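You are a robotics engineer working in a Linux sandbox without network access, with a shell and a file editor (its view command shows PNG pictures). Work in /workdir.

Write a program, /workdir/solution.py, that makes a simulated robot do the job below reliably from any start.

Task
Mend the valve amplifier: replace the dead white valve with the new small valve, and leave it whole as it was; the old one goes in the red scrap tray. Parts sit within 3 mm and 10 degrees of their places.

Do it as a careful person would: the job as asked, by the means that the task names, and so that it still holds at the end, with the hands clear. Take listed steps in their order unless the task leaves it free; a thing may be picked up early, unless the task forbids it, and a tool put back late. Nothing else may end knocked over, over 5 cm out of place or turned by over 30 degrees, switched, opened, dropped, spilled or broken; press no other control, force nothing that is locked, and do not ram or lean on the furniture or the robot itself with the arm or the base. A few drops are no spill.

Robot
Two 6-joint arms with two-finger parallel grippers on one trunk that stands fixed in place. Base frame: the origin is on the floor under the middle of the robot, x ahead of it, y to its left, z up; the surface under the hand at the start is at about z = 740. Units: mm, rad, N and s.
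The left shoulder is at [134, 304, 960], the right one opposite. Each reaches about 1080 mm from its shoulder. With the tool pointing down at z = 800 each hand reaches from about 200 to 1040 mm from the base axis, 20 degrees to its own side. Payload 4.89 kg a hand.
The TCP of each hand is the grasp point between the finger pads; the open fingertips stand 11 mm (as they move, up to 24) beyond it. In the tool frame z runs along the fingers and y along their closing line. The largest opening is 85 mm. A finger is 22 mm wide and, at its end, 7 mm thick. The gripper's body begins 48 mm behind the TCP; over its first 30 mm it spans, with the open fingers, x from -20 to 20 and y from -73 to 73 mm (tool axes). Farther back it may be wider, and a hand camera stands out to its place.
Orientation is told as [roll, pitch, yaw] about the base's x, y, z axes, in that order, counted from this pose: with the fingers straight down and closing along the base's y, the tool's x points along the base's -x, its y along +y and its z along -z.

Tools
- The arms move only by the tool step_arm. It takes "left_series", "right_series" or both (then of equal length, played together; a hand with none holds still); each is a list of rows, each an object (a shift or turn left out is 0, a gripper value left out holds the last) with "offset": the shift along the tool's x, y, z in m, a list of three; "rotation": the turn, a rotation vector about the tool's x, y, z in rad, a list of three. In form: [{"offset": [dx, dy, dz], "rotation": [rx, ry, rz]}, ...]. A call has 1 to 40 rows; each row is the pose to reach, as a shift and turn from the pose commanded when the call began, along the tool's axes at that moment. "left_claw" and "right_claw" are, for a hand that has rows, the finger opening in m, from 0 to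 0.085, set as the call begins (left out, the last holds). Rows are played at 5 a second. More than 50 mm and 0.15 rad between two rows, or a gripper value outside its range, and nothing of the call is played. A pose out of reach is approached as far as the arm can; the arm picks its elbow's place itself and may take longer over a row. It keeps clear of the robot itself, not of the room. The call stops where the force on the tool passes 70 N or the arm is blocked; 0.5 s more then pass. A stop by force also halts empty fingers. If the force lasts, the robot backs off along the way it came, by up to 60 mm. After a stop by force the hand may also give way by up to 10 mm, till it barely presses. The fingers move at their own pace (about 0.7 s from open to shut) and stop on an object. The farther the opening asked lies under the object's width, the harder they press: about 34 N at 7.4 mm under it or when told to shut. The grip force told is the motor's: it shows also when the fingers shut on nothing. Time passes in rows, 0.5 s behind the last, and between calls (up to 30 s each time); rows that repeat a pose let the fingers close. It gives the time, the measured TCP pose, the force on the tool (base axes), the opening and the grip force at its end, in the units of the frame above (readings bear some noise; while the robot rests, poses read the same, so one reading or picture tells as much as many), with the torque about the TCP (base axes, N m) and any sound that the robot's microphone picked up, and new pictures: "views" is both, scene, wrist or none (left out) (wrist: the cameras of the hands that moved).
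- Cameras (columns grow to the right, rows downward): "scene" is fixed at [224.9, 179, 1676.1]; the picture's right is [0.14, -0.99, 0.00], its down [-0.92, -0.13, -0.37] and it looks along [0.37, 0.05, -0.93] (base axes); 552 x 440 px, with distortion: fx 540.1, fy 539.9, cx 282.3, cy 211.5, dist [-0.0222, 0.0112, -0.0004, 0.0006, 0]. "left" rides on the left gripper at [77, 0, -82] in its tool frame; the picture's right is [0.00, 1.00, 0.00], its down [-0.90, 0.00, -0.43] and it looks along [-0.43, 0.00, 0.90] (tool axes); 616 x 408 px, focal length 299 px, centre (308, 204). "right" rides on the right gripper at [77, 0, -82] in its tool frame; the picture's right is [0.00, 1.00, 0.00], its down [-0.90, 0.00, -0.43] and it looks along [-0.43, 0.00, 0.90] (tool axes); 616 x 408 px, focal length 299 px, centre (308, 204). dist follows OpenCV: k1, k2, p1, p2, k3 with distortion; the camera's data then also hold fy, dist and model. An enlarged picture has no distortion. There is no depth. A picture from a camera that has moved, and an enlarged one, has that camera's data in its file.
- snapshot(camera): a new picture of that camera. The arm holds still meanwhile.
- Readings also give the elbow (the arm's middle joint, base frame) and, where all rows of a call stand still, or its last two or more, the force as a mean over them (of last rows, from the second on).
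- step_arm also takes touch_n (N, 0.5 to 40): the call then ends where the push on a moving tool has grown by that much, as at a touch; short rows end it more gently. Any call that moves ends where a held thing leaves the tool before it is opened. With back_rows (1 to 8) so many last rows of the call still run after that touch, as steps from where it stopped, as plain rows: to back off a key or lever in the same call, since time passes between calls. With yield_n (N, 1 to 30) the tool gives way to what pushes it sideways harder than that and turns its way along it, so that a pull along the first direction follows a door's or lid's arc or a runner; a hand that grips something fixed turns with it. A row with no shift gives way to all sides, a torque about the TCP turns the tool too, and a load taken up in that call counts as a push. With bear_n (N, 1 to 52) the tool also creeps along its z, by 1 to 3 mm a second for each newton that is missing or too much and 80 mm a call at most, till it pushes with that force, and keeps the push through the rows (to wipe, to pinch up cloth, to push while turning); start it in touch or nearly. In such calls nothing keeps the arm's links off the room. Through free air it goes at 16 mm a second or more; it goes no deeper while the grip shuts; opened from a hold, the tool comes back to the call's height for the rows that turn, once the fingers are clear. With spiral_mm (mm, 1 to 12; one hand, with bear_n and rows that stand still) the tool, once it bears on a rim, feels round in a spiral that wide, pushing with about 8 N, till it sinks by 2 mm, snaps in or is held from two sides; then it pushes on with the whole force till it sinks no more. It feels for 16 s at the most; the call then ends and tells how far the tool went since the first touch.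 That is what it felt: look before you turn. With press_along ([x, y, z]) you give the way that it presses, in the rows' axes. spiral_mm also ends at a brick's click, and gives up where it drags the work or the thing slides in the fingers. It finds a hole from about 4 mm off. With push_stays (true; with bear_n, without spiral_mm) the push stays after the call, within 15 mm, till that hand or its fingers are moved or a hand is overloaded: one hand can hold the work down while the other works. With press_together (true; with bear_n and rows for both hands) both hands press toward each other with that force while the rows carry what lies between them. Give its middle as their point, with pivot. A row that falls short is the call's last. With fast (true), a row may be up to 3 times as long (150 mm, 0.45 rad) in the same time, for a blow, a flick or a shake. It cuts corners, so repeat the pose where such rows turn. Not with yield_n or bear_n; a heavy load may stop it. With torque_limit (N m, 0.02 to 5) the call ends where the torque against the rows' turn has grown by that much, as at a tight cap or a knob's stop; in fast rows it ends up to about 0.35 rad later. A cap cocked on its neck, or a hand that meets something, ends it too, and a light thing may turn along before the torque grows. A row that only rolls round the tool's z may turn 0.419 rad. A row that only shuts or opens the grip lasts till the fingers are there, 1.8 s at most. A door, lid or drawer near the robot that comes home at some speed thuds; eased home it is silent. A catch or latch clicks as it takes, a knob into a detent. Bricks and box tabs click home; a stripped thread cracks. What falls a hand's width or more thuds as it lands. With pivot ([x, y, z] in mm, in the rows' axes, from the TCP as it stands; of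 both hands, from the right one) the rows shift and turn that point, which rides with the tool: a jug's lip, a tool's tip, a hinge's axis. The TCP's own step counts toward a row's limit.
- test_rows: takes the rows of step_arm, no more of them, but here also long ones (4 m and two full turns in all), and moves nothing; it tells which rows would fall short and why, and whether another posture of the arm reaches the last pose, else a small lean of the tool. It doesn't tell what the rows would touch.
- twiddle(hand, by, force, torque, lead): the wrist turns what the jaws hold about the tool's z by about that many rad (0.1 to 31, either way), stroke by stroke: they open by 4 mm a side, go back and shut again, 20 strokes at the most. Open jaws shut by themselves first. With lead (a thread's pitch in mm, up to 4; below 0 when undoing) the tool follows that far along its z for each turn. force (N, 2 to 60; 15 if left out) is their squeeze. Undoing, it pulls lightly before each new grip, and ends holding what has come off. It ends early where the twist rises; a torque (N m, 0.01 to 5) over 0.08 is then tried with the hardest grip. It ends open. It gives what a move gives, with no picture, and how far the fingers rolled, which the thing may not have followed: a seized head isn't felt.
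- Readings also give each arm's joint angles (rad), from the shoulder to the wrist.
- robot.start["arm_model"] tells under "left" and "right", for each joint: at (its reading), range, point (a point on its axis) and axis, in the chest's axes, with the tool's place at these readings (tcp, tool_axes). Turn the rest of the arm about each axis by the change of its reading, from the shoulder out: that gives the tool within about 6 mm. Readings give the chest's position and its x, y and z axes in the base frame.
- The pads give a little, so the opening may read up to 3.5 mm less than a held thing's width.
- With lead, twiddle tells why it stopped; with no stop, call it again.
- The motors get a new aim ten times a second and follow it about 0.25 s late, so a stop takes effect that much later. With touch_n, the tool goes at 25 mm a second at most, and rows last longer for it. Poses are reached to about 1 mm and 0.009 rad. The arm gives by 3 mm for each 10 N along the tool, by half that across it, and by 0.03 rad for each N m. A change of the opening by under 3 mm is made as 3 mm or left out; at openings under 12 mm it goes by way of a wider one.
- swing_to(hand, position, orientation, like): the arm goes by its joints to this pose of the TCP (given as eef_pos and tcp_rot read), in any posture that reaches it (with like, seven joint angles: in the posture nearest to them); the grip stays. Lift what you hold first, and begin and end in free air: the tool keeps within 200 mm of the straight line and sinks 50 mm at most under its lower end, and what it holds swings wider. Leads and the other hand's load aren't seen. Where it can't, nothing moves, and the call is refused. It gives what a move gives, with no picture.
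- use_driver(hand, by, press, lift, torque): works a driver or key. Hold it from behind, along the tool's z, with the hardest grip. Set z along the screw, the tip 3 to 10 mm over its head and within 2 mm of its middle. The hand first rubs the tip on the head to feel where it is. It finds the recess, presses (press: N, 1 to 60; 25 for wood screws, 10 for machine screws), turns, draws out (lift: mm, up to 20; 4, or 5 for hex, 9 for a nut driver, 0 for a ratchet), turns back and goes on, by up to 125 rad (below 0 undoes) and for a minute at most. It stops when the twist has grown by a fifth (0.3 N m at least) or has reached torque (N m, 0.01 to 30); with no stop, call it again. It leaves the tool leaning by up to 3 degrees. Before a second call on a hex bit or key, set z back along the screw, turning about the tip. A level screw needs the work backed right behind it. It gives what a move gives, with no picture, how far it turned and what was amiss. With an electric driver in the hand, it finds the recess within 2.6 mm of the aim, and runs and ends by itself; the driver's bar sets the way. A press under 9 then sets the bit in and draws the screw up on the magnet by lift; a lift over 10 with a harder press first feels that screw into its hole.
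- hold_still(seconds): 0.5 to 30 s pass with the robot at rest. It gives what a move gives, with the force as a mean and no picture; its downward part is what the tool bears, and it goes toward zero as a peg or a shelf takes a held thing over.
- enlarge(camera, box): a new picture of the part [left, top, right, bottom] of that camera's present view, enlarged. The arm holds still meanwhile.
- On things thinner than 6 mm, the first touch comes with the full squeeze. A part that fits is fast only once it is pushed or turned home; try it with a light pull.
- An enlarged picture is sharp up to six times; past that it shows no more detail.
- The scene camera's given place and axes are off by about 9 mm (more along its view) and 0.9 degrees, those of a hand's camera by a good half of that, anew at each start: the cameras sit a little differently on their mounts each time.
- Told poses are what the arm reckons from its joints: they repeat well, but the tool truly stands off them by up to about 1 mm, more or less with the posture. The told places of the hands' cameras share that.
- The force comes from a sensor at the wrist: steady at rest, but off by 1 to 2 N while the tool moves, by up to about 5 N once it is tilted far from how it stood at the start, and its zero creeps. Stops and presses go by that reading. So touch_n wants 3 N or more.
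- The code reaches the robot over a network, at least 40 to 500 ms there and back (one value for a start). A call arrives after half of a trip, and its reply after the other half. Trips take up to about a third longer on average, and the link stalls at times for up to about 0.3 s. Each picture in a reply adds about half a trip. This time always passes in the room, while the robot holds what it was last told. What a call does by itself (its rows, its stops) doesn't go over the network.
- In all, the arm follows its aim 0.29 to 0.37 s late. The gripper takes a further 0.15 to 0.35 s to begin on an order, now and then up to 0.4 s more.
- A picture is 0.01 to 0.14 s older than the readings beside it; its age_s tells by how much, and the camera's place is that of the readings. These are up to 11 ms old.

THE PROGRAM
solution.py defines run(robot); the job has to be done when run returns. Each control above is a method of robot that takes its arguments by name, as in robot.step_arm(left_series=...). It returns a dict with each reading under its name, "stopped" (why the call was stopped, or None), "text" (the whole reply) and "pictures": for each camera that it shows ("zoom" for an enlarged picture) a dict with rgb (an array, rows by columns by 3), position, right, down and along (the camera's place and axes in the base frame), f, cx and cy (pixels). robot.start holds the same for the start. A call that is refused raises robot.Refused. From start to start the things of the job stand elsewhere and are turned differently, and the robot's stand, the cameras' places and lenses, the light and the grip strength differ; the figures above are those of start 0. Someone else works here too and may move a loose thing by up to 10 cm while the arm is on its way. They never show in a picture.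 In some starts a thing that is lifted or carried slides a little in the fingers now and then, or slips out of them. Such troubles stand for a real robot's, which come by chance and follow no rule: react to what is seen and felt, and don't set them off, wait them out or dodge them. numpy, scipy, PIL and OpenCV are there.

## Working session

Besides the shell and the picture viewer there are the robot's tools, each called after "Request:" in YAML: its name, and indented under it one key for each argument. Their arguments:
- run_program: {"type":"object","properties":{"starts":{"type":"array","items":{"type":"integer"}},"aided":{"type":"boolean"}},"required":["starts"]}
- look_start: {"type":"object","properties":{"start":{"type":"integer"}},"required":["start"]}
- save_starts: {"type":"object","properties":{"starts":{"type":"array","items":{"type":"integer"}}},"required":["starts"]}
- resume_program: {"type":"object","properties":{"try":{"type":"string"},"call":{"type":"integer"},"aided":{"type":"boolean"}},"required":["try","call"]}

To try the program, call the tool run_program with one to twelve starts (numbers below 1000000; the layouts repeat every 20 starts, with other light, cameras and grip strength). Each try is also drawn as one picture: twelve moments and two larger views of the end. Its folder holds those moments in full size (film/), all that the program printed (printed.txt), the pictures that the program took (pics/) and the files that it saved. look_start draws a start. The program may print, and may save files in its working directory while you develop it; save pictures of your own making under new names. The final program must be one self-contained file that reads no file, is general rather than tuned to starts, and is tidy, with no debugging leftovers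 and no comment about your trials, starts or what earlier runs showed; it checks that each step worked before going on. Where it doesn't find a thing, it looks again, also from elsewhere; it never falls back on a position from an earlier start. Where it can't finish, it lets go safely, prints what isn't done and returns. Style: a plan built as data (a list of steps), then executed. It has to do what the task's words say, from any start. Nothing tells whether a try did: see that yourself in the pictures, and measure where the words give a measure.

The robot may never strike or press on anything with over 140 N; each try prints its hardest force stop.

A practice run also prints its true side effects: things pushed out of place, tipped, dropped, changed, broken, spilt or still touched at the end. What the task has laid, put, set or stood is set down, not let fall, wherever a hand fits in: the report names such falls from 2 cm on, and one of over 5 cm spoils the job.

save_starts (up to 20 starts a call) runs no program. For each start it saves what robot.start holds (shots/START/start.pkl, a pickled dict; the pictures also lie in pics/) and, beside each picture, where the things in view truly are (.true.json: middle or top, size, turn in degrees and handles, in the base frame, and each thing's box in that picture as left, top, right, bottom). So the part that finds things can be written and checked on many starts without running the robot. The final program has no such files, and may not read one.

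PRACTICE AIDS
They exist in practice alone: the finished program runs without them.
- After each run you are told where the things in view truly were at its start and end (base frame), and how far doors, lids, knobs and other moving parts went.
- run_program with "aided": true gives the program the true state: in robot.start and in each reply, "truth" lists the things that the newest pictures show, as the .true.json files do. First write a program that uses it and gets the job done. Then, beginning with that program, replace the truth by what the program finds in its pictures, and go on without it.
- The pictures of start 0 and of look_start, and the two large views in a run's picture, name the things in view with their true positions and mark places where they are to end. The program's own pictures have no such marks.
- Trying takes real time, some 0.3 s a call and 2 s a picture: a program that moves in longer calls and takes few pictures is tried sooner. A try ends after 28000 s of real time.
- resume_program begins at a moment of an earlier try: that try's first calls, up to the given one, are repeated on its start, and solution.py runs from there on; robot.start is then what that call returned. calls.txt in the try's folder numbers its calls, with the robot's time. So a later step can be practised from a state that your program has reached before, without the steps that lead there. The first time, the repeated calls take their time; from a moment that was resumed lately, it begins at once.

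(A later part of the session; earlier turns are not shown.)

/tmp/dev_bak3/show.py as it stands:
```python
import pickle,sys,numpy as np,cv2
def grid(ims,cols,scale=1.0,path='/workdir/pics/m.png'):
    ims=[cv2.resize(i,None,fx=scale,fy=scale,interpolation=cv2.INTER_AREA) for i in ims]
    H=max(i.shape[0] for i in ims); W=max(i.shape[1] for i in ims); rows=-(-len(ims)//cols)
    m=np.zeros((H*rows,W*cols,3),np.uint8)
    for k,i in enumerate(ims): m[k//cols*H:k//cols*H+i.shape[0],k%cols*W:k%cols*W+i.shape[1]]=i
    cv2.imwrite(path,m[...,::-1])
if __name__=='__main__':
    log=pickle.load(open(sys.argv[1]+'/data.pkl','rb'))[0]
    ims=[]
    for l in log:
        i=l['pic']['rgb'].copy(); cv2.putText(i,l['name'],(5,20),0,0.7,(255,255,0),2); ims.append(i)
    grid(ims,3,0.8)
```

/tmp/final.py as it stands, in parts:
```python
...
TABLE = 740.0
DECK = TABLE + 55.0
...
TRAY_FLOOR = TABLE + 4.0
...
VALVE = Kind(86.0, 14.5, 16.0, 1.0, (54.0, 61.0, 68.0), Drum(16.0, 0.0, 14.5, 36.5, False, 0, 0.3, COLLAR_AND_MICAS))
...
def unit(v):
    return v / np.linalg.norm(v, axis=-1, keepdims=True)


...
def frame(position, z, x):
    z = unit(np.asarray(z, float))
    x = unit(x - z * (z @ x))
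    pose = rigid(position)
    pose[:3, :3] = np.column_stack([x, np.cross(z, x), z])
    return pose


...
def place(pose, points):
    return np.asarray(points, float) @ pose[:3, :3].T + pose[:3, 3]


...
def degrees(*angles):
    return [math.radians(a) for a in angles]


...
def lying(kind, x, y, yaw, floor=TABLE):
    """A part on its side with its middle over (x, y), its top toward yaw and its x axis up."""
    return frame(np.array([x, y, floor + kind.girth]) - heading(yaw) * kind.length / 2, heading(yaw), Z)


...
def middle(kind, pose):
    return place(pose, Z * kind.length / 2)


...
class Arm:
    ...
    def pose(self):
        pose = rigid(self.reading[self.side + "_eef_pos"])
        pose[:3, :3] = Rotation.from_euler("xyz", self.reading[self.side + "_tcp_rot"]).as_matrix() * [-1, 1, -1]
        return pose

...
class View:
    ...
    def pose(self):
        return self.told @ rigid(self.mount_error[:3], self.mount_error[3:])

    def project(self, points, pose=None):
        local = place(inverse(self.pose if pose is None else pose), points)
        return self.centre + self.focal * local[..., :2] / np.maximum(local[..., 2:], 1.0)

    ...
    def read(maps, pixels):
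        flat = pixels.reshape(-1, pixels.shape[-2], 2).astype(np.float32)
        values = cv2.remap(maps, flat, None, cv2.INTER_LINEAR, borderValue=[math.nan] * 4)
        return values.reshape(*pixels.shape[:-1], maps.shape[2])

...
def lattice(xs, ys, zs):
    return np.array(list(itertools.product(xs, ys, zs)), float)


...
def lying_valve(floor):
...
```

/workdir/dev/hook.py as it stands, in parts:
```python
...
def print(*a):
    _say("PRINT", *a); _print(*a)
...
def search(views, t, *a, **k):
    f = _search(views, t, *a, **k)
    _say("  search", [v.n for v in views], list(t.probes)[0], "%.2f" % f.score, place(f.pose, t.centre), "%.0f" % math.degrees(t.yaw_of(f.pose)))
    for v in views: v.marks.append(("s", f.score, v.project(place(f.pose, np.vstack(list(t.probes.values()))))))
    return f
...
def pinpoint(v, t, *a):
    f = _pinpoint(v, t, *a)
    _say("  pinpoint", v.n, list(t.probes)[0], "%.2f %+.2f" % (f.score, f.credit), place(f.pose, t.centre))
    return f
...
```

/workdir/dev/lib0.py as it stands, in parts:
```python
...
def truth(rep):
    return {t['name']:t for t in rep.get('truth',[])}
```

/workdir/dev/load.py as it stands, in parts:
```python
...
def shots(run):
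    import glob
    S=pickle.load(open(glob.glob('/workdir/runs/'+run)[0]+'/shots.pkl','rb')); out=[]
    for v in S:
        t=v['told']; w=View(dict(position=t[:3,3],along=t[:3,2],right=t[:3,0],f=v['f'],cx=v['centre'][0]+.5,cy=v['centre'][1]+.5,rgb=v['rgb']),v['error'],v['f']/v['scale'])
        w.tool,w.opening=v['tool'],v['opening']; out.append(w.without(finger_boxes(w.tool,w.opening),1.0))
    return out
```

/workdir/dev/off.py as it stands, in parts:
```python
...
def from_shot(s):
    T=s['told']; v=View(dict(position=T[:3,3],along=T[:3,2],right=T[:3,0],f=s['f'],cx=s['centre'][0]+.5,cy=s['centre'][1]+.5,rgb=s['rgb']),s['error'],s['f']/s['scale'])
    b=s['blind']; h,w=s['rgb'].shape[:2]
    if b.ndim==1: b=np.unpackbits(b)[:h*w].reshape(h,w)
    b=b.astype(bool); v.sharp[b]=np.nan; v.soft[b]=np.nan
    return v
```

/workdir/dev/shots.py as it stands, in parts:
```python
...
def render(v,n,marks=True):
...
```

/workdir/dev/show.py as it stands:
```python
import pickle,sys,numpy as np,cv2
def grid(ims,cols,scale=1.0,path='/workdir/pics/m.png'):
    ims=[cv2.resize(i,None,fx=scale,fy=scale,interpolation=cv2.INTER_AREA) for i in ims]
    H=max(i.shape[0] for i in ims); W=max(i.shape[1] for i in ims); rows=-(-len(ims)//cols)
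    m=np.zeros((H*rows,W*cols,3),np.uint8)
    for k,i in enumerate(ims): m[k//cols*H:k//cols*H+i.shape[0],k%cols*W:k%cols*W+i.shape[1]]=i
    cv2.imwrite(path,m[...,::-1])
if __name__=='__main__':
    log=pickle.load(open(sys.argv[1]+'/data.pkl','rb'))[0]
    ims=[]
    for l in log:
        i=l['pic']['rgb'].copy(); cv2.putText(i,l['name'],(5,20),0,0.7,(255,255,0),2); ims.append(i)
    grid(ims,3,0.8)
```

```bash
cd /workdir; cat dev/x_drop.py; cat dev/hook.py; cat dev/build.sh; cat dev/off.py; cat dev/last.py; cat dev/lg; cat dev/sum; cat dev/shots.py
```

```text
# ---- development only: let parts fall now and then
import random as _random
_rng = _random.Random(); _budget = [6]; _play = Arm.play; _seen = {}
def _play2(self, poses, claw=None, **o):
    job = _jobs[0] if _jobs else None
    if job and self is job.arm and job.held and claw is None and not o and len(poses) > 6 and _budget[0] and _seen.get(job.held.name, 0) < 3 \
            and _rng.random() < (0.55 if apart(poses[0], poses[-1]) > 40 else 0.06):
        _budget[0] -= 1; _seen[job.held.name] = _seen.get(job.held.name, 0) + 1; k = _rng.randrange(1, len(poses) - 2); shut = 2 * job.held.kind.radius - 10
        _play(self, poses[:k]); _say("INJECT", job.held.name, middle(job.held.kind, job.held_pose())); _print("x: DROP " + job.held.name)
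        watch, self.watch = self.watch, None
        _play(self, poses[k:k + 2], claw=self.opening + 10); self.watch = watch
        _play(self, [self.aim] * 2, claw=shut)
        return _play(self, poses[k + 2:])
    return _play(self, poses, claw, **o)
Arm.play = _play2
PLAN = [s._replace(tries=min(s.tries, 8)) for s in PLAN]


# ---- development only
import pickle as _pk, traceback as _tb, time as _time
_log = open("log.txt", "w"); _shots = []; _truth = {}; _now = [0.0]; _calls = [0]
np.set_printoptions(precision=1, suppress=True, linewidth=200)
_print = print
def _say(*a):
    _print("[%3d %5.1f]" % (_calls[0], _now[0]), *a, file=_log, flush=True)
def print(*a):
    _say("PRINT", *a); _print(*a)
def _pp(p):
    return "%s z%s x%s" % (p[:3, 3], np.round(p[:3, 2] * 100).astype(int), np.round(p[:3, 0] * 100).astype(int))
class _Robot:
    def __init__(s, r): s._r = r; s.start = r.start; s.Refused = r.Refused; s._t(r.start)
    def _t(s, rep):
        for t in rep.get("truth", []) or []:
            if t["name"] in ("new small valve", "dead white valve", "blue shielding can", "valve block", "red scrap tray", "valve amplifier chassis"):
                v = (t["centre"], t["yaw"], t["tilt"])
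                if _truth.get(t["name"]) != v: _say("   truth", t["name"], *v)
                _truth[t["name"]] = v
    def __getattr__(s, n):
        f = getattr(s._r, n)
        def g(**k):
            _calls[0] += 1
            rep = f(**k); _now[0] = rep.get("t", _now[0])
            if n == "step_arm":
                rows = k.get("left_series") or k.get("right_series")
                _say("  arm", len(rows), {a: b for a, b in k.items() if "series" not in a and a != "press_along"}, rep["left_eef_pos"], rep["left_tcp_rot"], "F", rep["left_ft_force"], "o", rep["left_opening"], rep["stopped"] or "", rep.get("heard", ""))
            s._t(rep)
            return rep
        return g
_shoot = Eyes.shoot
def _shoot2(self, *a, **k):
    v = _shoot(self, *a, **k); v.n = len(_shots); v.marks = []
    _shots.append(dict(rgb=v.rgb.astype(np.uint8), told=v.told, error=v.mount_error, f=v.focal, centre=v.centre, scale=v.scale, tool=self.arm.pose, opening=self.arm.opening,
                       marks=v.marks, call=_calls[0], blind=np.packbits(np.isnan(v.soft[..., 0]))))
    return v
Eyes.shoot = _shoot2
_search, _align, _stripe, _calibrate = search, align, stripe, calibrate
def search(views, t, *a, **k):
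    f = _search(views, t, *a, **k)
    _say("  search", [v.n for v in views], list(t.probes)[0], "%.2f" % f.score, place(f.pose, t.centre), "%.0f" % math.degrees(t.yaw_of(f.pose)))
    for v in views: v.marks.append(("s", f.score, v.project(place(f.pose, np.vstack(list(t.probes.values()))))))
    return f
def align(v, drum, *a, **k):
    f = _align(v, drum, *a, **k)
    _say("  align", v.n, "%.2f" % f.score, _pp(f.pose))
    v.marks.append(("a", f.score, outline(v, drum, f.pose)[1]))
    return f
_pinpoint = pinpoint
def pinpoint(v, t, *a):
    f = _pinpoint(v, t, *a)
    _say("  pinpoint", v.n, list(t.probes)[0], "%.2f %+.2f" % (f.score, f.credit), place(f.pose, t.centre))
    return f
def stripe(v, pose):
    f = _stripe(v, pose)
    _say("  stripe", v.n, "%.2f" % f.score, "%.1f" % math.degrees(bearing(f.pose[:3, 0])))
    v.marks.append(("t", f.score, v.project(place(f.pose, lattice([16], [0], range(16, 36, 3))))))
    return f
def calibrate(views, can):
    f = _calibrate(views, can); e = views[0].mount_error
    _say("  calibrate %.2f" % f.score, _pp(f.pose), e[:3], np.degrees(e[3:]))
    return f
def _wrap(cls, name):
    f = getattr(cls, name)
    def g(self, *a, **k):
        t0 = _time.process_time(); r = f(self, *a, **k)
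        if name == "reach": _say(" reach cost %.2f" % r.cost, _pp(r.poses[0]), "cpu %.1f" % (_time.process_time() - t0))
        if name == "note_grip": _say(" held", a[0].name, "in tool", _pp(inverse(a[1])))
        if name == "note" and a[1] != "hand": _say(" note", a[0].name, a[1], "" if a[0].pose is None else "mid %s z%s" % (middle(a[0].kind, a[0].pose), np.round(100 * a[0].pose[:3, 2])))
        return r
    setattr(cls, name, g)
_wrap(Pilot, "reach"); _wrap(Bench, "note_grip"); _wrap(Bench, "note")
def _named(step):
    def act(job):
        _say("STEP", step.name); _jobs[:] = [job]; return step.action(job)
    return step._replace(action=act)
_jobs = []
PLAN = [_named(s) for s in PLAN]
_run = run
def run(robot):
    try:
        _run(_Robot(robot))
    except Exception:
        _say(_tb.format_exc()); raise
    finally:
        _pk.dump(_shots, open("shots.pkl", "wb"))
        if _jobs: _pk.dump(dict(groups=_jobs[0].room.groups, angles=_jobs[0].arm.angles, aim=_jobs[0].arm.aim, load=_jobs[0].pilot.load, crossings=_jobs[0].pilot.crossings), open("state.pkl", "wb"))
#!/bin/bash
cd /workdir; cat dev/p1_motion.py dev/p2_vision.py dev/p3_job.py > /tmp/final.py
if [ "$1" = final ]; then cp /tmp/final.py solution.py; else cat /tmp/final.py dev/hook.py $1 > solution.py; fi
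python -m py_compile solution.py && rm -rf __pycache__ && wc -l /tmp/final.py
"""offline access to a run's own pictures"""
import sys,json,glob,os,pickle
os.environ['OMP_NUM_THREADS']='1'; os.environ['OPENBLAS_NUM_THREADS']='1'
for _f in ('p1_motion','p2_vision','p3_job'): exec(compile(open(f'/workdir/dev/{_f}.py').read(),_f,'exec'))
np.set_printoptions(precision=2,suppress=True,linewidth=170)
def nums(run): return sorted(int(os.path.basename(f)[:3]) for f in glob.glob(f'/workdir/runs/{run}/pics/*_zoom.png'))
def pic(run,n):
    p=json.load(open(f'/workdir/runs/{run}/pics/{n:03d}_zoom.json')); p['rgb']=cv2.imread(f'/workdir/runs/{run}/pics/{n:03d}_zoom.png')[...,::-1].copy(); return p
def vw(run,n,err,target):
    p=pic(run,n); d=(np.array(target,float)-p['position'])@np.array(p['along']); return View(p,err,d)
def cal(run,sock):
    err=np.zeros(6); t=(*sock,DECK+60); ns=nums(run)[3:9]
    f=calibrate([vw(run,n,err,t) for n in ns],rigid((*sock,DECK)))
    return err,f
def clues(view,t,pose):
    return np.tanh(t.rule(**{k:view.means(place(pose,p)[None]) for k,p in t.probes.items()})).ravel()
def from_shot(s):
    T=s['told']; v=View(dict(position=T[:3,3],along=T[:3,2],right=T[:3,0],f=s['f'],cx=s['centre'][0]+.5,cy=s['centre'][1]+.5,rgb=s['rgb']),s['error'],s['f']/s['scale'])
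    b=s['blind']; h,w=s['rgb'].shape[:2]
    if b.ndim==1: b=np.unpackbits(b)[:h*w].reshape(h,w)
    b=b.astype(bool); v.sharp[b]=np.nan; v.soft[b]=np.nan
    return v
"""for each run of a batch: the log since the last injected drop, briefly"""
import sys,re,glob
for f in sorted(glob.glob(f'/workdir/runs/{sys.argv[1]}*/log.txt')):
    L=open(f).read().split('\n'); i=max([j for j,l in enumerate(L) if 'INJECT' in l] or [0]); print('==',f.split('/')[-2]); n=0
    for l in L[i:]:
        if re.search('INJECT|truth|PRINT|pinpoint| held |note.*(lying|standing|tray)|stopped',l):
            print(re.sub(r'\s+',' ',re.sub(r'PRINT .*?: ','! ',l))[:125]); n+=1
            if n>=int(sys.argv[2]): break
#!/bin/bash
# lg run from to  [all]
f=$(ls -d /workdir/runs/$1 | head -1)/log.txt
awk -v a=${2:-0} -v b=${3:-9999} '{s=substr($0,2,3)+0; if (substr($0,1,1)!="[" || (s>=a && s<=b)) print}' $f | { if [ -z "$4" ]; then grep -v "  arm .*o [0-9.]*  *$"; else cat; fi; } | sed 's/the force on the tool changed by as much as was asked.*/TOUCH/; s/  */ /g; s/^\[ *\([0-9]*\) [0-9.]*\]/\1/; s/\.0\([],]\)/\1/g; s/ cpu .*//; s/\[ /[/g; s/ small valve//; s/ white valve//; s/blue shielding //' | awk '$2=="align"{if($3==n){if($4>s){s=$4;l=$0}}else{if(l)print l;n=$3;s=$4;l=$0};next}{if(l)print l;l="";n="";print}END{if(l)print l}' | cut -c1-${W:-150}
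#!/bin/bash
for d in /workdir/runs/$1_*; do echo "$(basename $d): $(sed 's/.*: //; s/^the //' $d/printed.txt | cut -c1-60 | tr '\n' '|') $(grep -c blocked $d/log.txt 2>/dev/null) blocked"; done
import sys,pickle,glob,numpy as np,cv2; sys.path.insert(0,'/workdir/dev')
from show import grid
def render(v,n,marks=True):
    im=v['rgb'].copy()
    if marks:
        b=np.unpackbits(v['blind'])[:im.shape[0]*im.shape[1]].reshape(im.shape[:2])>0
        cs,_=cv2.findContours(b.astype(np.uint8),cv2.RETR_LIST,cv2.CHAIN_APPROX_SIMPLE); cv2.drawContours(im,cs,-1,(255,0,255),1)
        al=[m for m in v['marks'] if m[0]=='a']; best=max(al,key=lambda m:m[1]) if al else None
        for m in v['marks']:
            if m[0]=='a' and m is not best: continue
            for p in m[2]:
                if np.all(np.abs(p)<5000): cv2.circle(im,tuple(np.round(p).astype(int)),1,{'s':(0,255,0),'a':(255,255,0),'t':(255,0,0)}[m[0]],-1)
    cv2.putText(im,str(n),(5,22),0,0.8,(255,255,0),2); return im
if __name__=='__main__':
    S=pickle.load(open(glob.glob('/workdir/runs/'+sys.argv[1])[0]+'/shots.pkl','rb'))
    ns=[]
    for a in sys.argv[2].split(','):
        ns+=range(int(a.split('-')[0]),min(len(S),int(a.split('-')[-1])+1))
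    grid([render(S[n],n) for n in ns],int(sys.argv[3]) if len(sys.argv)>3 else 3,float(sys.argv[4]) if len(sys.argv)>4 else 0.75)
```

```bash
cd /workdir; dev/sum 025; python dev/last.py 025_start204 22; python dev/last.py 025_start208 24
```

```text
025_start204: DROP can|can has slipped out of the fingers|arm has no room there|arm has no room there|arm has no room there|arm has no room there|arm has no room there|arm has no room there|arm has no room there|take the can off and stand it aside; find the way round that| 0 blocked
025_start206: DROP new valve|new valve has slipped out of the fingers|new valve is not to be seen|new valve is not to be seen|new valve is not to be seen|new valve is not to be seen|new valve is not to be seen|new valve is not to be seen|new valve is not to be seen|stand the new valve in its block; push the new valve home; p| 0 blocked
025_start207: DROP new valve|new valve has slipped out of the fingers|DROP new valve|new valve found no footing|new valve found no footing|new valve found no footing|new valve found no footing|new valve found no footing|new valve found no footing|new valve found no footing|stand the new valve in its block; push the new valve home; p| 0 blocked
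025_start208: DROP dead valve|dead valve has slipped out of the fingers|DROP dead valve|dead valve has slipped out of the fingers|dead valve is not where it was|dead valve is not where it was|dead valve is not where it was|dead valve is not where it was|dead valve is not where it was|dead valve is not where it was|lay the dead valve in the red tray; see where the block is n| 0 blocked
025_start209: DROP can|can has slipped out of the fingers|DROP dead valve|dead valve has slipped out of the fingers|dead valve did not come between the fingers|dead valve did not come between the fingers|dead valve did not come between the fingers|dead valve did not come between the fingers|dead valve is not where it was|dead valve did not come between the fingers|dead valve did not come between the fingers|lay the dead valve in the red tray; see where the block is n| 0 blocked
025_start211: DROP can|can has slipped out of the fingers|DROP can|can has slipped out of the fingers|DROP can|can has slipped out of the fingers|DROP dead valve|dead valve has slipped out of the fingers|dead valve did not come between the fingers|dead valve did not come between the fingers|dead valve did not come between the fingers|dead valve did not come between the fingers|dead valve did not come between the fingers|dead valve did not come between the fingers|dead valve did not come between the fingers|lay the dead valve in the red tray; see where the block is n| 0 blocked
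== 025_start204
[ 28 49.6] INJECT can [549.7 152.7 940.1]
[ 29 51.5] truth blue shielding can [577.0, 149.0, 771.0] -65.0 77
[ 31 55.1] ! the can has slipped out of the fingers
[ 35 61.1] pinpoint 13 body 0.76 -0.01 [574. 147.8 760.5]
[ 35 61.1] note can lying mid [574. 147.8 760.5] z[99. 15. 0.]
[ 37 63.1] pinpoint 14 body 0.76 -0.00 [574.2 148. 760.5]
[ 37 63.1] note can lying mid [574.2 148. 760.5] z[99. 14. 0.]
[ 39 67.0] pinpoint 15 body 0.77 +0.12 [577.5 150.2 760.5]
[ 42 73.7] held can in tool [55.2 0. 5.1] z[-100 0 0] x[ 0 0 -100]
[ 44 76.6] truth blue shielding can [577.0, 148.0, 810.0] -65.0 77
[ 45 76.6] held can in tool [49.2 0.6 11.2] z[-98 0 -21] x[ 21 0 -98]
[ 46 78.8] truth blue shielding can [577.0, 148.0, 817.0] -65.0 77
[ 47 78.8] held can in tool [50.5 0. 8.1] z[-97 0 -22] x[ 22 0 -97]
[ 47 78.8] ! the arm has no room there
[ 47 78.8] ! the arm has no room there
[ 47 78.8] ! the arm has no room there
[ 47 78.8] ! the arm has no room there
[ 47 78.8] ! the arm has no room there
[ 47 78.8] ! the arm has no room there
[ 47 78.8] ! the arm has no room there
[ 48 93.8] arm 40 {'touch_n': 5} [582.9, 150.0, 766.5] [-0.002, -0.002, 0.142] F [-0.2, 1.7, 0.2] o 40.8 stopped in row 39 (l
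[ 48 93.8] truth blue shielding can [577.0, 149.0, 772.0] -65.0 77
== 025_start208
[ 76 155.0] INJECT dead valve [714. 164.9 820.7]
[ 77 156.8] truth dead white valve [732.0, 185.0, 756.0] 11.0 92
[ 79 160.3] ! the dead valve has slipped out of the fingers
[ 81 165.5] pinpoint 30 floor 0.79 +0.00 [908.9 -87.7 740. ]
[ 85 176.1] pinpoint 32 base 0.97 +0.18 [732. 184.6 756. ]
[ 85 176.1] note dead valve lying mid [732. 184.6 756. ] z[ 7. 100. 0.]
[ 87 184.7] pinpoint 33 base 0.96 +0.04 [730.4 186.4 756. ]
[ 90 190.7] truth dead white valve [733.0, 185.0, 756.0] 7.0 92
[ 90 190.7] held dead valve in tool [53.2 -0. 29.7] z[-98 0 -21] x[ 20 -28 -94]
[ 91 190.7] held dead valve in tool [52.7 -0.7 30.2] z[-98 0 -21] x[ 20 -28 -94]
[ 92 193.4] truth dead white valve [732.0, 185.0, 795.0] 7.0 92
[ 93 193.4] held dead valve in tool [47. -1.2 37.6] z[-95 0 -32] x[ 31 -28 -91]
[ 94 195.6] truth dead white valve [732.0, 185.0, 804.0] 7.0 92
[ 95 195.6] held dead valve in tool [47.5 -1.6 36.8] z[-95 0 -32] x[ 31 -28 -91]
[ 96 204.3] truth dead white valve [677.0, 291.0, 814.0] 77.0 100
[ 97 204.3] held dead valve in tool [48.4 -1. 35.9] z[-96 0 -29] x[ 28 -28 -92]
[ 98 205.8] truth dead white valve [676.0, 292.0, 814.0] 74.0 98
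[ 99 210.5] arm 26 {'touch_n': 5} [663.0, 301.0, 775.9] [0.002, 0.296, 2.616] F [-0.1, -0.1, 1.1] o 28.8 stopped in row 20 (l
[ 99 210.5] truth dead white valve [677.0, 293.0, 759.0] 74.0 98
[100 212.3] truth dead white valve [681.0, 298.0, 756.0] 63.0 92
[100 212.3] note dead valve lying mid [674.9 294.7 756. ] z[-87. 50. 0.]
[101 214.4] truth dead white valve [681.0, 300.0, 756.0] 64.0 92
[103 219.7] pinpoint 38 base 0.94 +0.23 [681.5 299.6 756. ]
[103 219.7] note dead valve lying mid [681.5 299.6 756. ] z[-89. 46. 0.]
```

```bash
cd /workdir; dev/lg 025_start208 100 116; python dev/shots.py 025_start208 38-43 3 0.75
```

```text
100 truth dead [681, 298, 756] 63.0 92
100 note dead valve lying mid [674.9 294.7 756. ] z[-87. 50. 0.]
101 truth dead [681, 300, 756] 64.0 92
101 note dead valve lost mid [674.9 294.7 756. ] z[-87. 50. 0.]
102 reach cost 0.25 [696. 294.5 891.4] z[-34 0 -94] x[-94 0 34]
103 search [38] base 0.94 [680.5 301.1 756. ] 150
103 align 38 0.84 [719.6 279.7 756. ] z[-89 46 0] x[0 0 100]
103 search [38] base 0.94 [680.9 301.5 756. ] 148
103 align 38 0.84 [719.6 279.7 756. ] z[-89 46 0] x[0 0 100]
103 search [38] base 0.79 [691.1 292.6 756. ] -31
103 align 38 0.43 [641.9 317.5 756. ] z[89 -47 0] x[0 0 100]
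103 pinpoint 38 base 0.94 +0.23 [681.5 299.6 756. ]
103 note dead valve lying mid [681.5 299.6 756. ] z[-89. 46. 0.]
104 reach cost 1.84 [626. 319.8 812.1] z[62 -20 -76] x[-64 43 -64]
105 search [39] base -0.11 [688.2 295.1 756. ] 161
105 align 39 0.58 [721.7 278.6 756. ] z[-88 48 0] x[0 0 100]
105 search [39] base 0.38 [695.1 293.9 756. ] 150
105 align 39 0.59 [721.8 278.5 756. ] z[-88 48 0] x[0 0 100]
105 search [39] base -0.11 [664.9 314.5 756. ] -17
105 align 39 0.21 [632. 322. 756.] z[95 -32 0] x[0 0 100]
105 pinpoint 39 base 0.38 +0.03 [684.1 299.2 756. ]
105 note dead valve lost mid [681.5 299.6 756. ] z[-89. 46. 0.]
105 PRINT lay the dead valve in the red tray: the dead valve is not where it was
105 STEP lay the dead valve in the red tray
106 reach cost 1.47 [843.7 -87.8 860.5] z[30 0 -96] x[-96 0 -30]
107 search [40] floor 0.80 [909.3 -87.5 740. ] 7
107 search [40] floor 0.79 [909.2 -88. 740. ] 7
107 pinpoint 40 floor 0.80 +0.00 [909.3 -87.5 740. ]
107 note dead valve lost mid [681.5 299.6 756. ] z[-89. 46. 0.]
108 reach cost 0.08 [687.6 299.4 1034.7] z[-34 0 -94] x[-94 0 34]
109 search [41] base 0.48 [851.5 -61.6 760. ] -106
109 search [41] base 0.39 [855.3 -78.9 760. ] -112
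109 search [41] base 0.61 [852.2 364.5 778. ] 85
109 search [41] base 0.46 [839.7 412. 778. ] -56
109 search [41] base 0.88 [678.1 299.8 756. ] 154
109 search [41] base 0.75 [500. 156.6 756. ] -71
109 search [41] base 0.64 [807.5 344.9 811. ] -155
109 search [41] base 0.51 [829.7 68.3 811. ] 151
110 reach cost 0.03 [699.2 299.7 891.4] z[-34 0 -94] x[-94 0 34]
111 search [42] base 0.95 [681. 301.2 756. ] 147
111 align 42 0.88 [719.5 279.7 756. ] z[-89 46 0] x[0 0 100]
111 search [42] base 0.95 [680.8 301.2 756. ] 147
111 align 42 0.91 [719.6 279.7 756. ] z[-89 46 0] x[0 0 100]
111 search [42] base 0.80 [691. 292.6 756. ] -31
111 align 42 0.40 [642. 317.5 756. ] z[88 -47 0] x[0 0 100]
111 pinpoint 42 base 0.95 +0.29 [681.4 299.6 756. ]
111 note dead valve lying mid [681.4 299.6 756. ] z[-89. 46. 0.]
112 reach cost 1.85 [625.9 319.7 812.1] z[62 -20 -76] x[-64 43 -64]
113 search [43] base 0.02 [688.1 296.3 756. ] 158
113 align 43 0.62 [720.6 279.5 756. ] z[-88 47 0] x[0 0 100]
113 search [43] base 0.42 [694. 294.2 756. ] 151
113 align 43 0.67 [720.3 279.7 756. ] z[-88 47 0] x[0 0 100]
113 search [43] base -0.14 [664.8 314.5 756. ] -18
113 align 43 0.20 [633.1 321. 756. ] z[94 -33 0] x[0 0 100]
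113 pinpoint 43 base 0.42 +0.09 [682.3 299.9 756. ]
113 note dead valve lost mid [681.4 299.6 756. ] z[-89. 46. 0.]
113 PRINT lay the dead valve in the red tray: the dead valve is not where it was
113 STEP lay the dead valve in the red tray
114 reach cost 1.47 [844.2 -87.6 860.5] z[30 0 -96] x[-96 0 -30]
115 search [44] floor 0.79 [908.7 -87.3 740. ] 7
115 search [44] floor 0.79 [909.1 -87.8 740. ] 7
115 pinpoint 44 floor 0.79 +0.00 [908.7 -87.3 740. ]
115 note dead valve lost mid [681.4 299.6 756. ] z[-89. 46. 0.]
116 reach cost 0.07 [687.5 299.4 1034.7] z[-34 0 -94] x[-94 0 34]
```

View /workdir/pics/m.png

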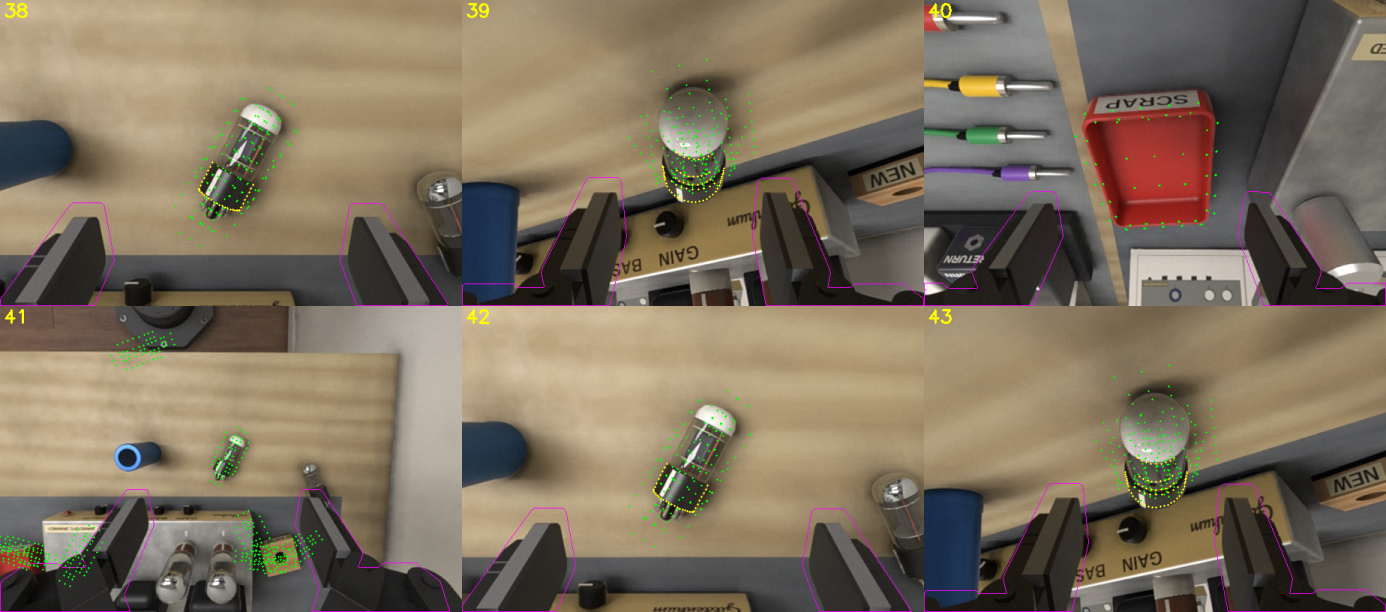

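```bash
cd /workdir; for s in 206 209 211 207; do python dev/last.py 025_start$s 14; done
```

```text
== 025_start206
[ 83 194.8] INJECT new valve [517.4 425.7 858. ]
[ 84 196.8] truth new small valve [569.0, 503.0, 773.0] 31.0 128
[ 86 200.2] ! the new valve has slipped out of the fingers
[ 90 212.8] pinpoint 32 base 0.70 -0.25 [290.8 417.7 756. ]
[ 94 225.8] pinpoint 34 base 0.86 -0.34 [811.5 561.4 756. ]
[ 96 229.6] pinpoint 35 base 0.89 -0.15 [575.7 510.2 778. ]
[ 98 233.2] pinpoint 36 base 0.82 -0.24 [540.7 513.5 756. ]
[102 245.7] pinpoint 38 base 0.60 -0.27 [294. 50.1 756. ]
[104 250.8] pinpoint 39 base 0.87 -0.20 [568.7 503.5 778. ]
[106 254.6] pinpoint 40 base 0.82 -0.22 [541.9 511.7 756. ]
[110 268.3] pinpoint 42 base 0.81 -0.30 [682.6 -99.7 756. ]
[112 271.6] pinpoint 43 base 0.78 -0.33 [ 594.9 -102.2 756. ]
[116 287.0] pinpoint 45 base 0.84 -0.16 [589. 531.8 778. ]
[118 290.3] pinpoint 46 base 0.65 -0.20 [579.2 438.8 811. ]
== 025_start209
[ 80 187.8] INJECT dead valve [589.2 71.2 869.6]
[ 81 189.3] truth dead white valve [655.0, -32.0, 779.0] 47.0 133
[ 81 189.3] truth red scrap tray [605.0, -23.0, 756.0] -88.0 0
[ 82 191.1] truth dead white valve [654.0, -32.0, 779.0] 45.0 133
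[ 83 193.2] ! the dead valve has slipped out of the fingers
[ 85 197.3] pinpoint 29 floor 0.78 +0.00 [605.2 -23.9 740. ]
[ 89 207.1] pinpoint 31 base 0.90 -0.17 [651.7 -34. 760. ]
[ 91 209.7] pinpoint 32 base 0.61 -0.03 [689.5 -10.9 756. ]
[ 93 213.1] pinpoint 33 base 0.80 -0.30 [ 633.2 -150.6 756. ]
[ 97 226.1] pinpoint 35 base 0.84 -0.33 [512.5 449.7 778. ]
[ 99 229.2] pinpoint 36 base 0.84 -0.05 [515.6 446.7 778. ]
[ 99 229.2] note dead valve lying mid [515.6 446.7 778. ] z[-56. -83. 0.]
[101 238.8] pinpoint 37 base 0.64 -0.29 [516.7 455.1 778. ]
[106 250.3] ! the dead valve did not come between the fingers
== 025_start211
[116 217.3] INJECT dead valve [733.8 56. 866.3]
[117 218.4] truth dead white valve [781.0, 23.0, 810.0] 4.0 93
[119 221.1] ! the dead valve has slipped out of the fingers
[121 225.3] pinpoint 41 floor 0.85 +0.00 [755.8 -71.9 740. ]
[131 247.9] pinpoint 46 base 0.97 -0.10 [775.7 56.5 811. ]
[131 247.9] note dead valve lying mid [775.7 56.5 811. ] z[-13. 99. 0.]
[133 253.4] pinpoint 47 base 0.90 +0.02 [776. 50.7 811. ]
[136 259.3] truth dead white valve [781.0, 22.0, 810.0] 4.0 93
[138 263.1] ! the dead valve did not come between the fingers
[140 266.9] pinpoint 48 floor 0.85 +0.00 [755.9 -72. 740. ]
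[144 278.6] pinpoint 50 base 0.90 +0.21 [776.5 57.1 811. ]
[144 278.6] note dead valve lying mid [776.5 57.1 811. ] z[-13. 99. 0.]
[146 284.2] pinpoint 51 base 0.91 +0.02 [775.8 50.6 811. ]
[149 290.4] truth dead white valve [780.0, 22.0, 810.0] 0.0 93
== 025_start207
[ 93 198.4] INJECT new valve [547.9 467.8 763.2]
[ 94 200.2] truth new small valve [549.0, 469.0, 783.0] -90.0 180
[ 95 201.8] truth new small valve [550.0, 469.0, 783.0] -90.0 180
[ 96 203.4] truth new small valve [550.0, 469.0, 812.0] -90.0 180
[ 97 203.4] held new valve in tool [38.4 -1. 53.2] z[-70 0 -71] x[ 71 0 -70]
[ 98 205.6] truth new small valve [550.0, 469.0, 817.0] -90.0 180
[ 99 205.6] held new valve in tool [39.2 -1.4 51.8] z[-72 0 -70] x[ 70 0 -72]
[100 212.2] truth new small valve [603.0, 464.0, 826.0] 87.0 94
[101 212.2] held new valve in tool [36. -1.2 55.3] z[-67 0 -74] x[ 74 0 -67]
[102 212.2] pinpoint 39 hole 0.73 +0.36 [619. 462.6 740. ]
[103 214.5] truth new small valve [601.0, 464.0, 826.0] 84.0 98
[104 219.6] truth new small valve [601.0, 464.0, 781.0] 84.0 97
[105 220.9] truth new small valve [601.0, 464.0, 805.0] 84.0 98
[105 220.9] ! the new valve found no footing
```

```bash
cd /workdir; cat dev/show.py; cat > /tmp/multi.py <<'E'
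import sys,pickle,glob; sys.path.insert(0,'/workdir/dev')
from shots import render
from show import grid
ims=[]
for a in sys.argv[1].split(','):
    r,ns=a.split(':'); S=pickle.load(open(glob.glob('/workdir/runs/'+r)[0]+'/shots.pkl','rb'))
    for n in ns.split('+'): ims.append(render(S[int(n)],int(n),len(sys.argv)<5))
grid(ims,int(sys.argv[2]),float(sys.argv[3]))
E
cp /tmp/multi.py dev/multi.py; python dev/multi.py 025_start206:35+39,025_start209:31+36,025_start211:46+47,025_start204:13+15 4 0.62
```

```text
import pickle,sys,numpy as np,cv2
def grid(ims,cols,scale=1.0,path='/workdir/pics/m.png'):
    ims=[cv2.resize(i,None,fx=scale,fy=scale,interpolation=cv2.INTER_AREA) for i in ims]
    H=max(i.shape[0] for i in ims); W=max(i.shape[1] for i in ims); rows=-(-len(ims)//cols)
    m=np.zeros((H*rows,W*cols,3),np.uint8)
    for k,i in enumerate(ims): m[k//cols*H:k//cols*H+i.shape[0],k%cols*W:k%cols*W+i.shape[1]]=i
    cv2.imwrite(path,m[...,::-1])
if __name__=='__main__':
    log=pickle.load(open(sys.argv[1]+'/data.pkl','rb'))[0]
    ims=[]
    for l in log:
        i=l['pic']['rgb'].copy(); cv2.putText(i,l['name'],(5,20),0,0.7,(255,255,0),2); ims.append(i)
    grid(ims,3,0.8)
```

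View /workdir/pics/m.png

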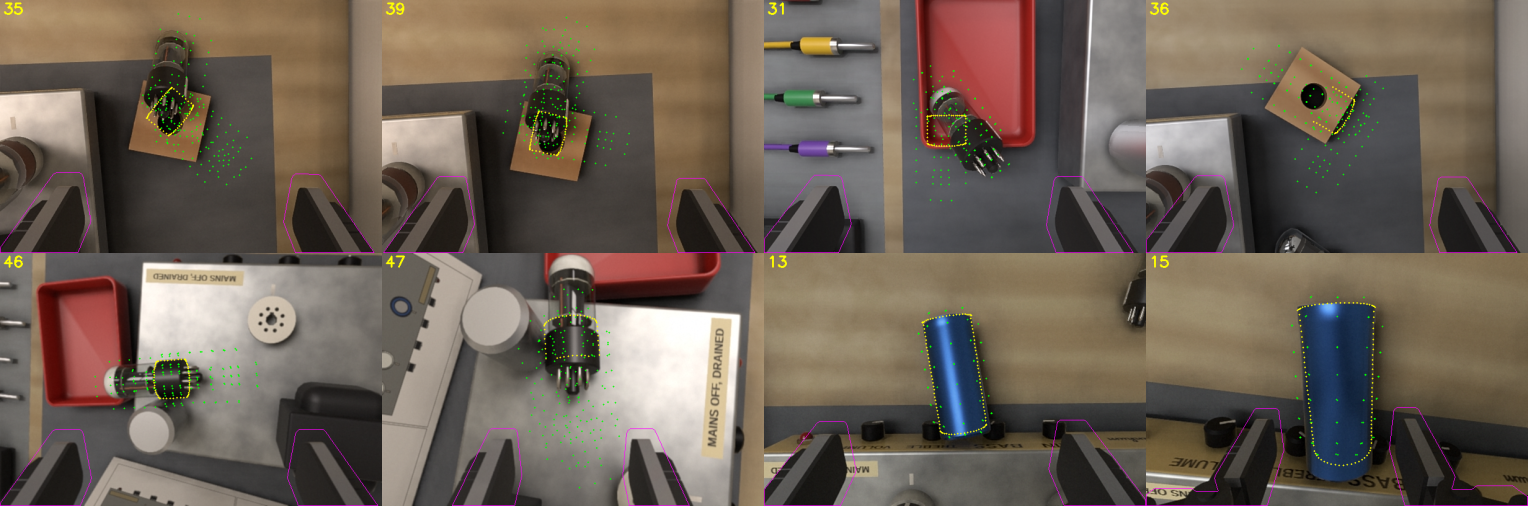

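```bash
cd /workdir; cat dev/lyset.py; cat /tmp/t4.py; python - <<'E'
import json,glob
f=sorted(glob.glob('/workdir/shots/*/pics/*scene.true.json')+glob.glob('/workdir/shots/*/*scene.true.json'))[0]
d=json.load(open(f)); 
for t in (d if isinstance(d,list) else d.get('things',d)):
    if 'valve' in t['name'] or 'can' in t['name']: print(t)
E
nproc; free -g | head -2; ls runs/*/shots.pkl | wc -l; du -sh runs
```

```text
"""dataset of close looks at lying valves from dev runs -> /tmp/lyset.pkl"""
import re,glob,pickle,numpy as np
out=[]
for f in sorted(glob.glob('/workdir/runs/0[12]*/log.txt')):
    run=f.split('/')[-2]
    if not glob.glob(f[:-7]+'shots.pkl'): continue
    L=open(f).read().split('\n'); truth={}; prev=''; got={}
    for l in L:
        m=re.search(r'truth (.*) \[(.*?)\] (\S+) (\S+)',l)
        if m: truth[m[1]]=(np.array(m[2].split(','),float),float(m[3]),float(m[4])); continue
        m=re.search(r'align (\d+) ',l); s=re.search(r'search \[(\d+)\] base \S+ \[(.*?)\] (\S+)',prev)
        if m and s and s[1]==m[1]:
            p=np.array(s[2].split(),float)
            c=[t for n,t in truth.items() if 'small' in n or 'white' in n]
            c=[t for t in c if t[2]>80 and np.linalg.norm(t[0]-p)<25]
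            if c: got.setdefault(int(m[1]),(c[0],p,float(s[3])))
        prev=l
    try: S=pickle.load(open(f[:-7]+'shots.pkl','rb'))
    except Exception as e: print(run,e); continue
    for n,(t,p,y) in got.items():
        if 'blind' in S[n] and 'told' in S[n]: out.append((run,n,{k:v for k,v in S[n].items() if k!='marks'},t,p,y))
pickle.dump(out,open('/tmp/lyset.pkl','wb')); print(len(out))
exec(open('/workdir/dev/off.py').read())
import time
D=pickle.load(open('/tmp/lyset.pkl','rb')); R=[]; t0=time.time()
for run,n,s,t,p,y in D:
    v=from_shot(s); fl=t[0][2]-16; fl=min((TABLE,TRAY_FLOOR,DECK),key=lambda q:abs(q-fl)); T=lying_valve(fl)
    f=pinpoint(v,T,lying(VALVE,p[0]+3,p[1]-2,math.radians(y),fl),12.); e=agreement(v,match(v,VALVE.drum,f.pose,1.2),f.pose)
    d=(middle(VALVE,f.pose)-t[0]); R.append((f.score+f.credit,e,d@f.pose[:3,1],d@f.pose[:3,2],math.degrees(wrap(2*(bearing(f.pose[:3,2])-math.radians(t[1]+90)))/2),run[:3]+run[9:],n))
A=np.array([r[:5] for r in R]); print(len(R),'t',(time.time()-t0)/len(R),'rms',np.sqrt((A[:,2:]**2).mean(0)),'score min',np.sort(A[:,0])[:6],'edge',np.sort(A[:,1])[:8])
for r in sorted(R,key=lambda r:r[1])[:10]: print(np.array(r[:5]),r[5:])
{'name': 'big power valve', 'centre': [575.0, 332.0, 848.0], 'size': [38.0, 38.0, 104.0], 'yaw': -90.0, 'tilt': 0, 'foot_top_z': [796.0, 900.0], 'box': [208, 168, 234, 207]}
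{'name': 'big power valve', 'centre': [575.0, 392.0, 848.0], 'size': [38.0, 38.0, 104.0], 'yaw': -90.0, 'tilt': 0, 'foot_top_z': [796.0, 900.0], 'box': [172, 163, 200, 202]}
{'name': 'new small valve', 'centre': [561.0, 504.0, 756.0], 'size': [32.0, 32.0, 86.0], 'yaw': -46.0, 'tilt': 92, 'foot_top_z': [735.0, 776.0], 'box': [116, 186, 154, 222]}
{'name': 'blue shielding can', 'centre': [575.0, 215.0, 841.0], 'size': [41.0, 41.0, 92.0], 'yaw': -90.0, 'tilt': 0, 'foot_top_z': [795.0, 887.0], 'box': [279, 180, 304, 223]}
{'name': 'dead white valve', 'centre': [575.0, 215.0, 839.0], 'size': [32.0, 32.0, 86.0], 'yaw': -90.0, 'tilt': 0, 'foot_top_z': [796.0, 882.0], 'box': [284, 186, 300, 199]}
{'name': 'valve amplifier chassis', 'centre': [606.0, 270.0, 803.0], 'size': [340.0, 184.0, 127.0], 'yaw': -90.0, 'tilt': 0, 'foot_top_z': [740.0, 867.0], 'box': [160, 123, 363, 255]}
{'name': 'valve block', 'centre': [705.0, 522.0, 751.0], 'size': [60.0, 60.0, 22.0], 'yaw': -90.0, 'tilt': 0, 'foot_top_z': [740.0, 762.0], 'box': [125, 118, 165, 154]}
2
               total        used        free      shared  buff/cache   available
Mem:               3           0           3           0           0           3
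44
3.8G	runs
```

```bash
cd /workdir; cat > dev/lyset.py <<'E'
"""dataset of close looks at lying valves from dev runs -> /tmp/lyset.pkl"""
import re,glob,pickle,numpy as np
out=[]
for f in sorted(glob.glob('/workdir/runs/0[12]*/log.txt')):
    run=f.split('/')[-2]
    if not glob.glob(f[:-7]+'shots.pkl'): continue
    L=open(f).read().split('\n'); truth={}; prev=''; got={}
    for l in L:
        m=re.search(r'truth (.*) \[(.*?)\] (\S+) (\S+)',l)
        if m: truth[m[1]]=(np.array(m[2].split(','),float),float(m[3]),float(m[4]),m[1]); continue
        m=re.search(r'align (\d+) ',l); s=re.search(r'search \[(\d+)\] base \S+ \[(.*?)\] (\S+)',prev)
        if m and s and s[1]==m[1]:
            p=np.array(s[2].split(),float)
            c=[t for n,t in truth.items() if 'small' in n or 'white' in n]
            c=[t for t in c if 80<t[2]<100 and np.linalg.norm(t[0]-p)<25]
            if c: got.setdefault(int(m[1]),(c[0],p,float(s[3])))
        prev=l
    try: S=pickle.load(open(f[:-7]+'shots.pkl','rb'))
    except Exception as e: print(run,e); continue
    for n,(t,p,y) in got.items():
        if 'blind' in S[n] and 'told' in S[n]: out.append((run,n,{k:v for k,v in S[n].items() if k!='marks'},t,p,y))
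pickle.dump(out,open('/tmp/lyset.pkl','wb')); print(len(out))
E
python dev/lyset.py; cat > /tmp/t5.py <<'E'
exec(open('/workdir/dev/off.py').read())
sys.path.insert(0,'/workdir/dev'); from show import grid
D=pickle.load(open('/tmp/lyset.pkl','rb')); P=[]
for run,n,s,t,p,y in D:
    v=from_shot(s); fl=t[0][2]-16; fl=min((TABLE,TRAY_FLOOR,DECK),key=lambda q:abs(q-fl)); T=lying_valve(fl)
    f=pinpoint(v,T,lying(VALVE,p[0],p[1],math.radians(y),fl),12.)
    if f.credit<0.15 or np.linalg.norm(middle(VALVE,f.pose)-t[0])>4: continue
    eye=v.pose[:3,3]-middle(VALVE,f.pose); pose=frame(f.pose[:3,3],f.pose[:3,2],eye); th=math.degrees(math.acos(unit(eye)@pose[:3,2]))
    pts=lattice([0],np.arange(-30,30.1,.5),np.arange(-20,110.1,.5)).reshape(121,261,3)
    px=v.project(place(pose,pts)); P.append((run,n,t[3],th,v.read(v.rgb,px),v.read(v.sharp,px)[...,0]))
pickle.dump(P,open('/tmp/patches.pkl','wb')); print(len(P)); print(np.histogram([p[3] for p in P],range(20,170,10)))
import random; random.seed(1); S=sorted(random.sample(P,42),key=lambda p:(p[2],p[3])); ims=[]
for p in S:
    im=np.nan_to_num(p[4]).clip(0,255).astype(np.uint8); cv2.putText(im,'%d'%p[3],(2,12),0,.45,(255,255,0),1); ims.append(im)
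grid(ims,6,1.0)
E
python /tmp/t5.py
```

```text
199
153
(array([ 0,  0,  2,  1, 12, 22, 90, 13,  5,  4,  1,  1,  0,  2]), array([ 20,  30,  40,  50,  60,  70,  80,  90, 100, 110, 120, 130, 140, 150, 160]))
```

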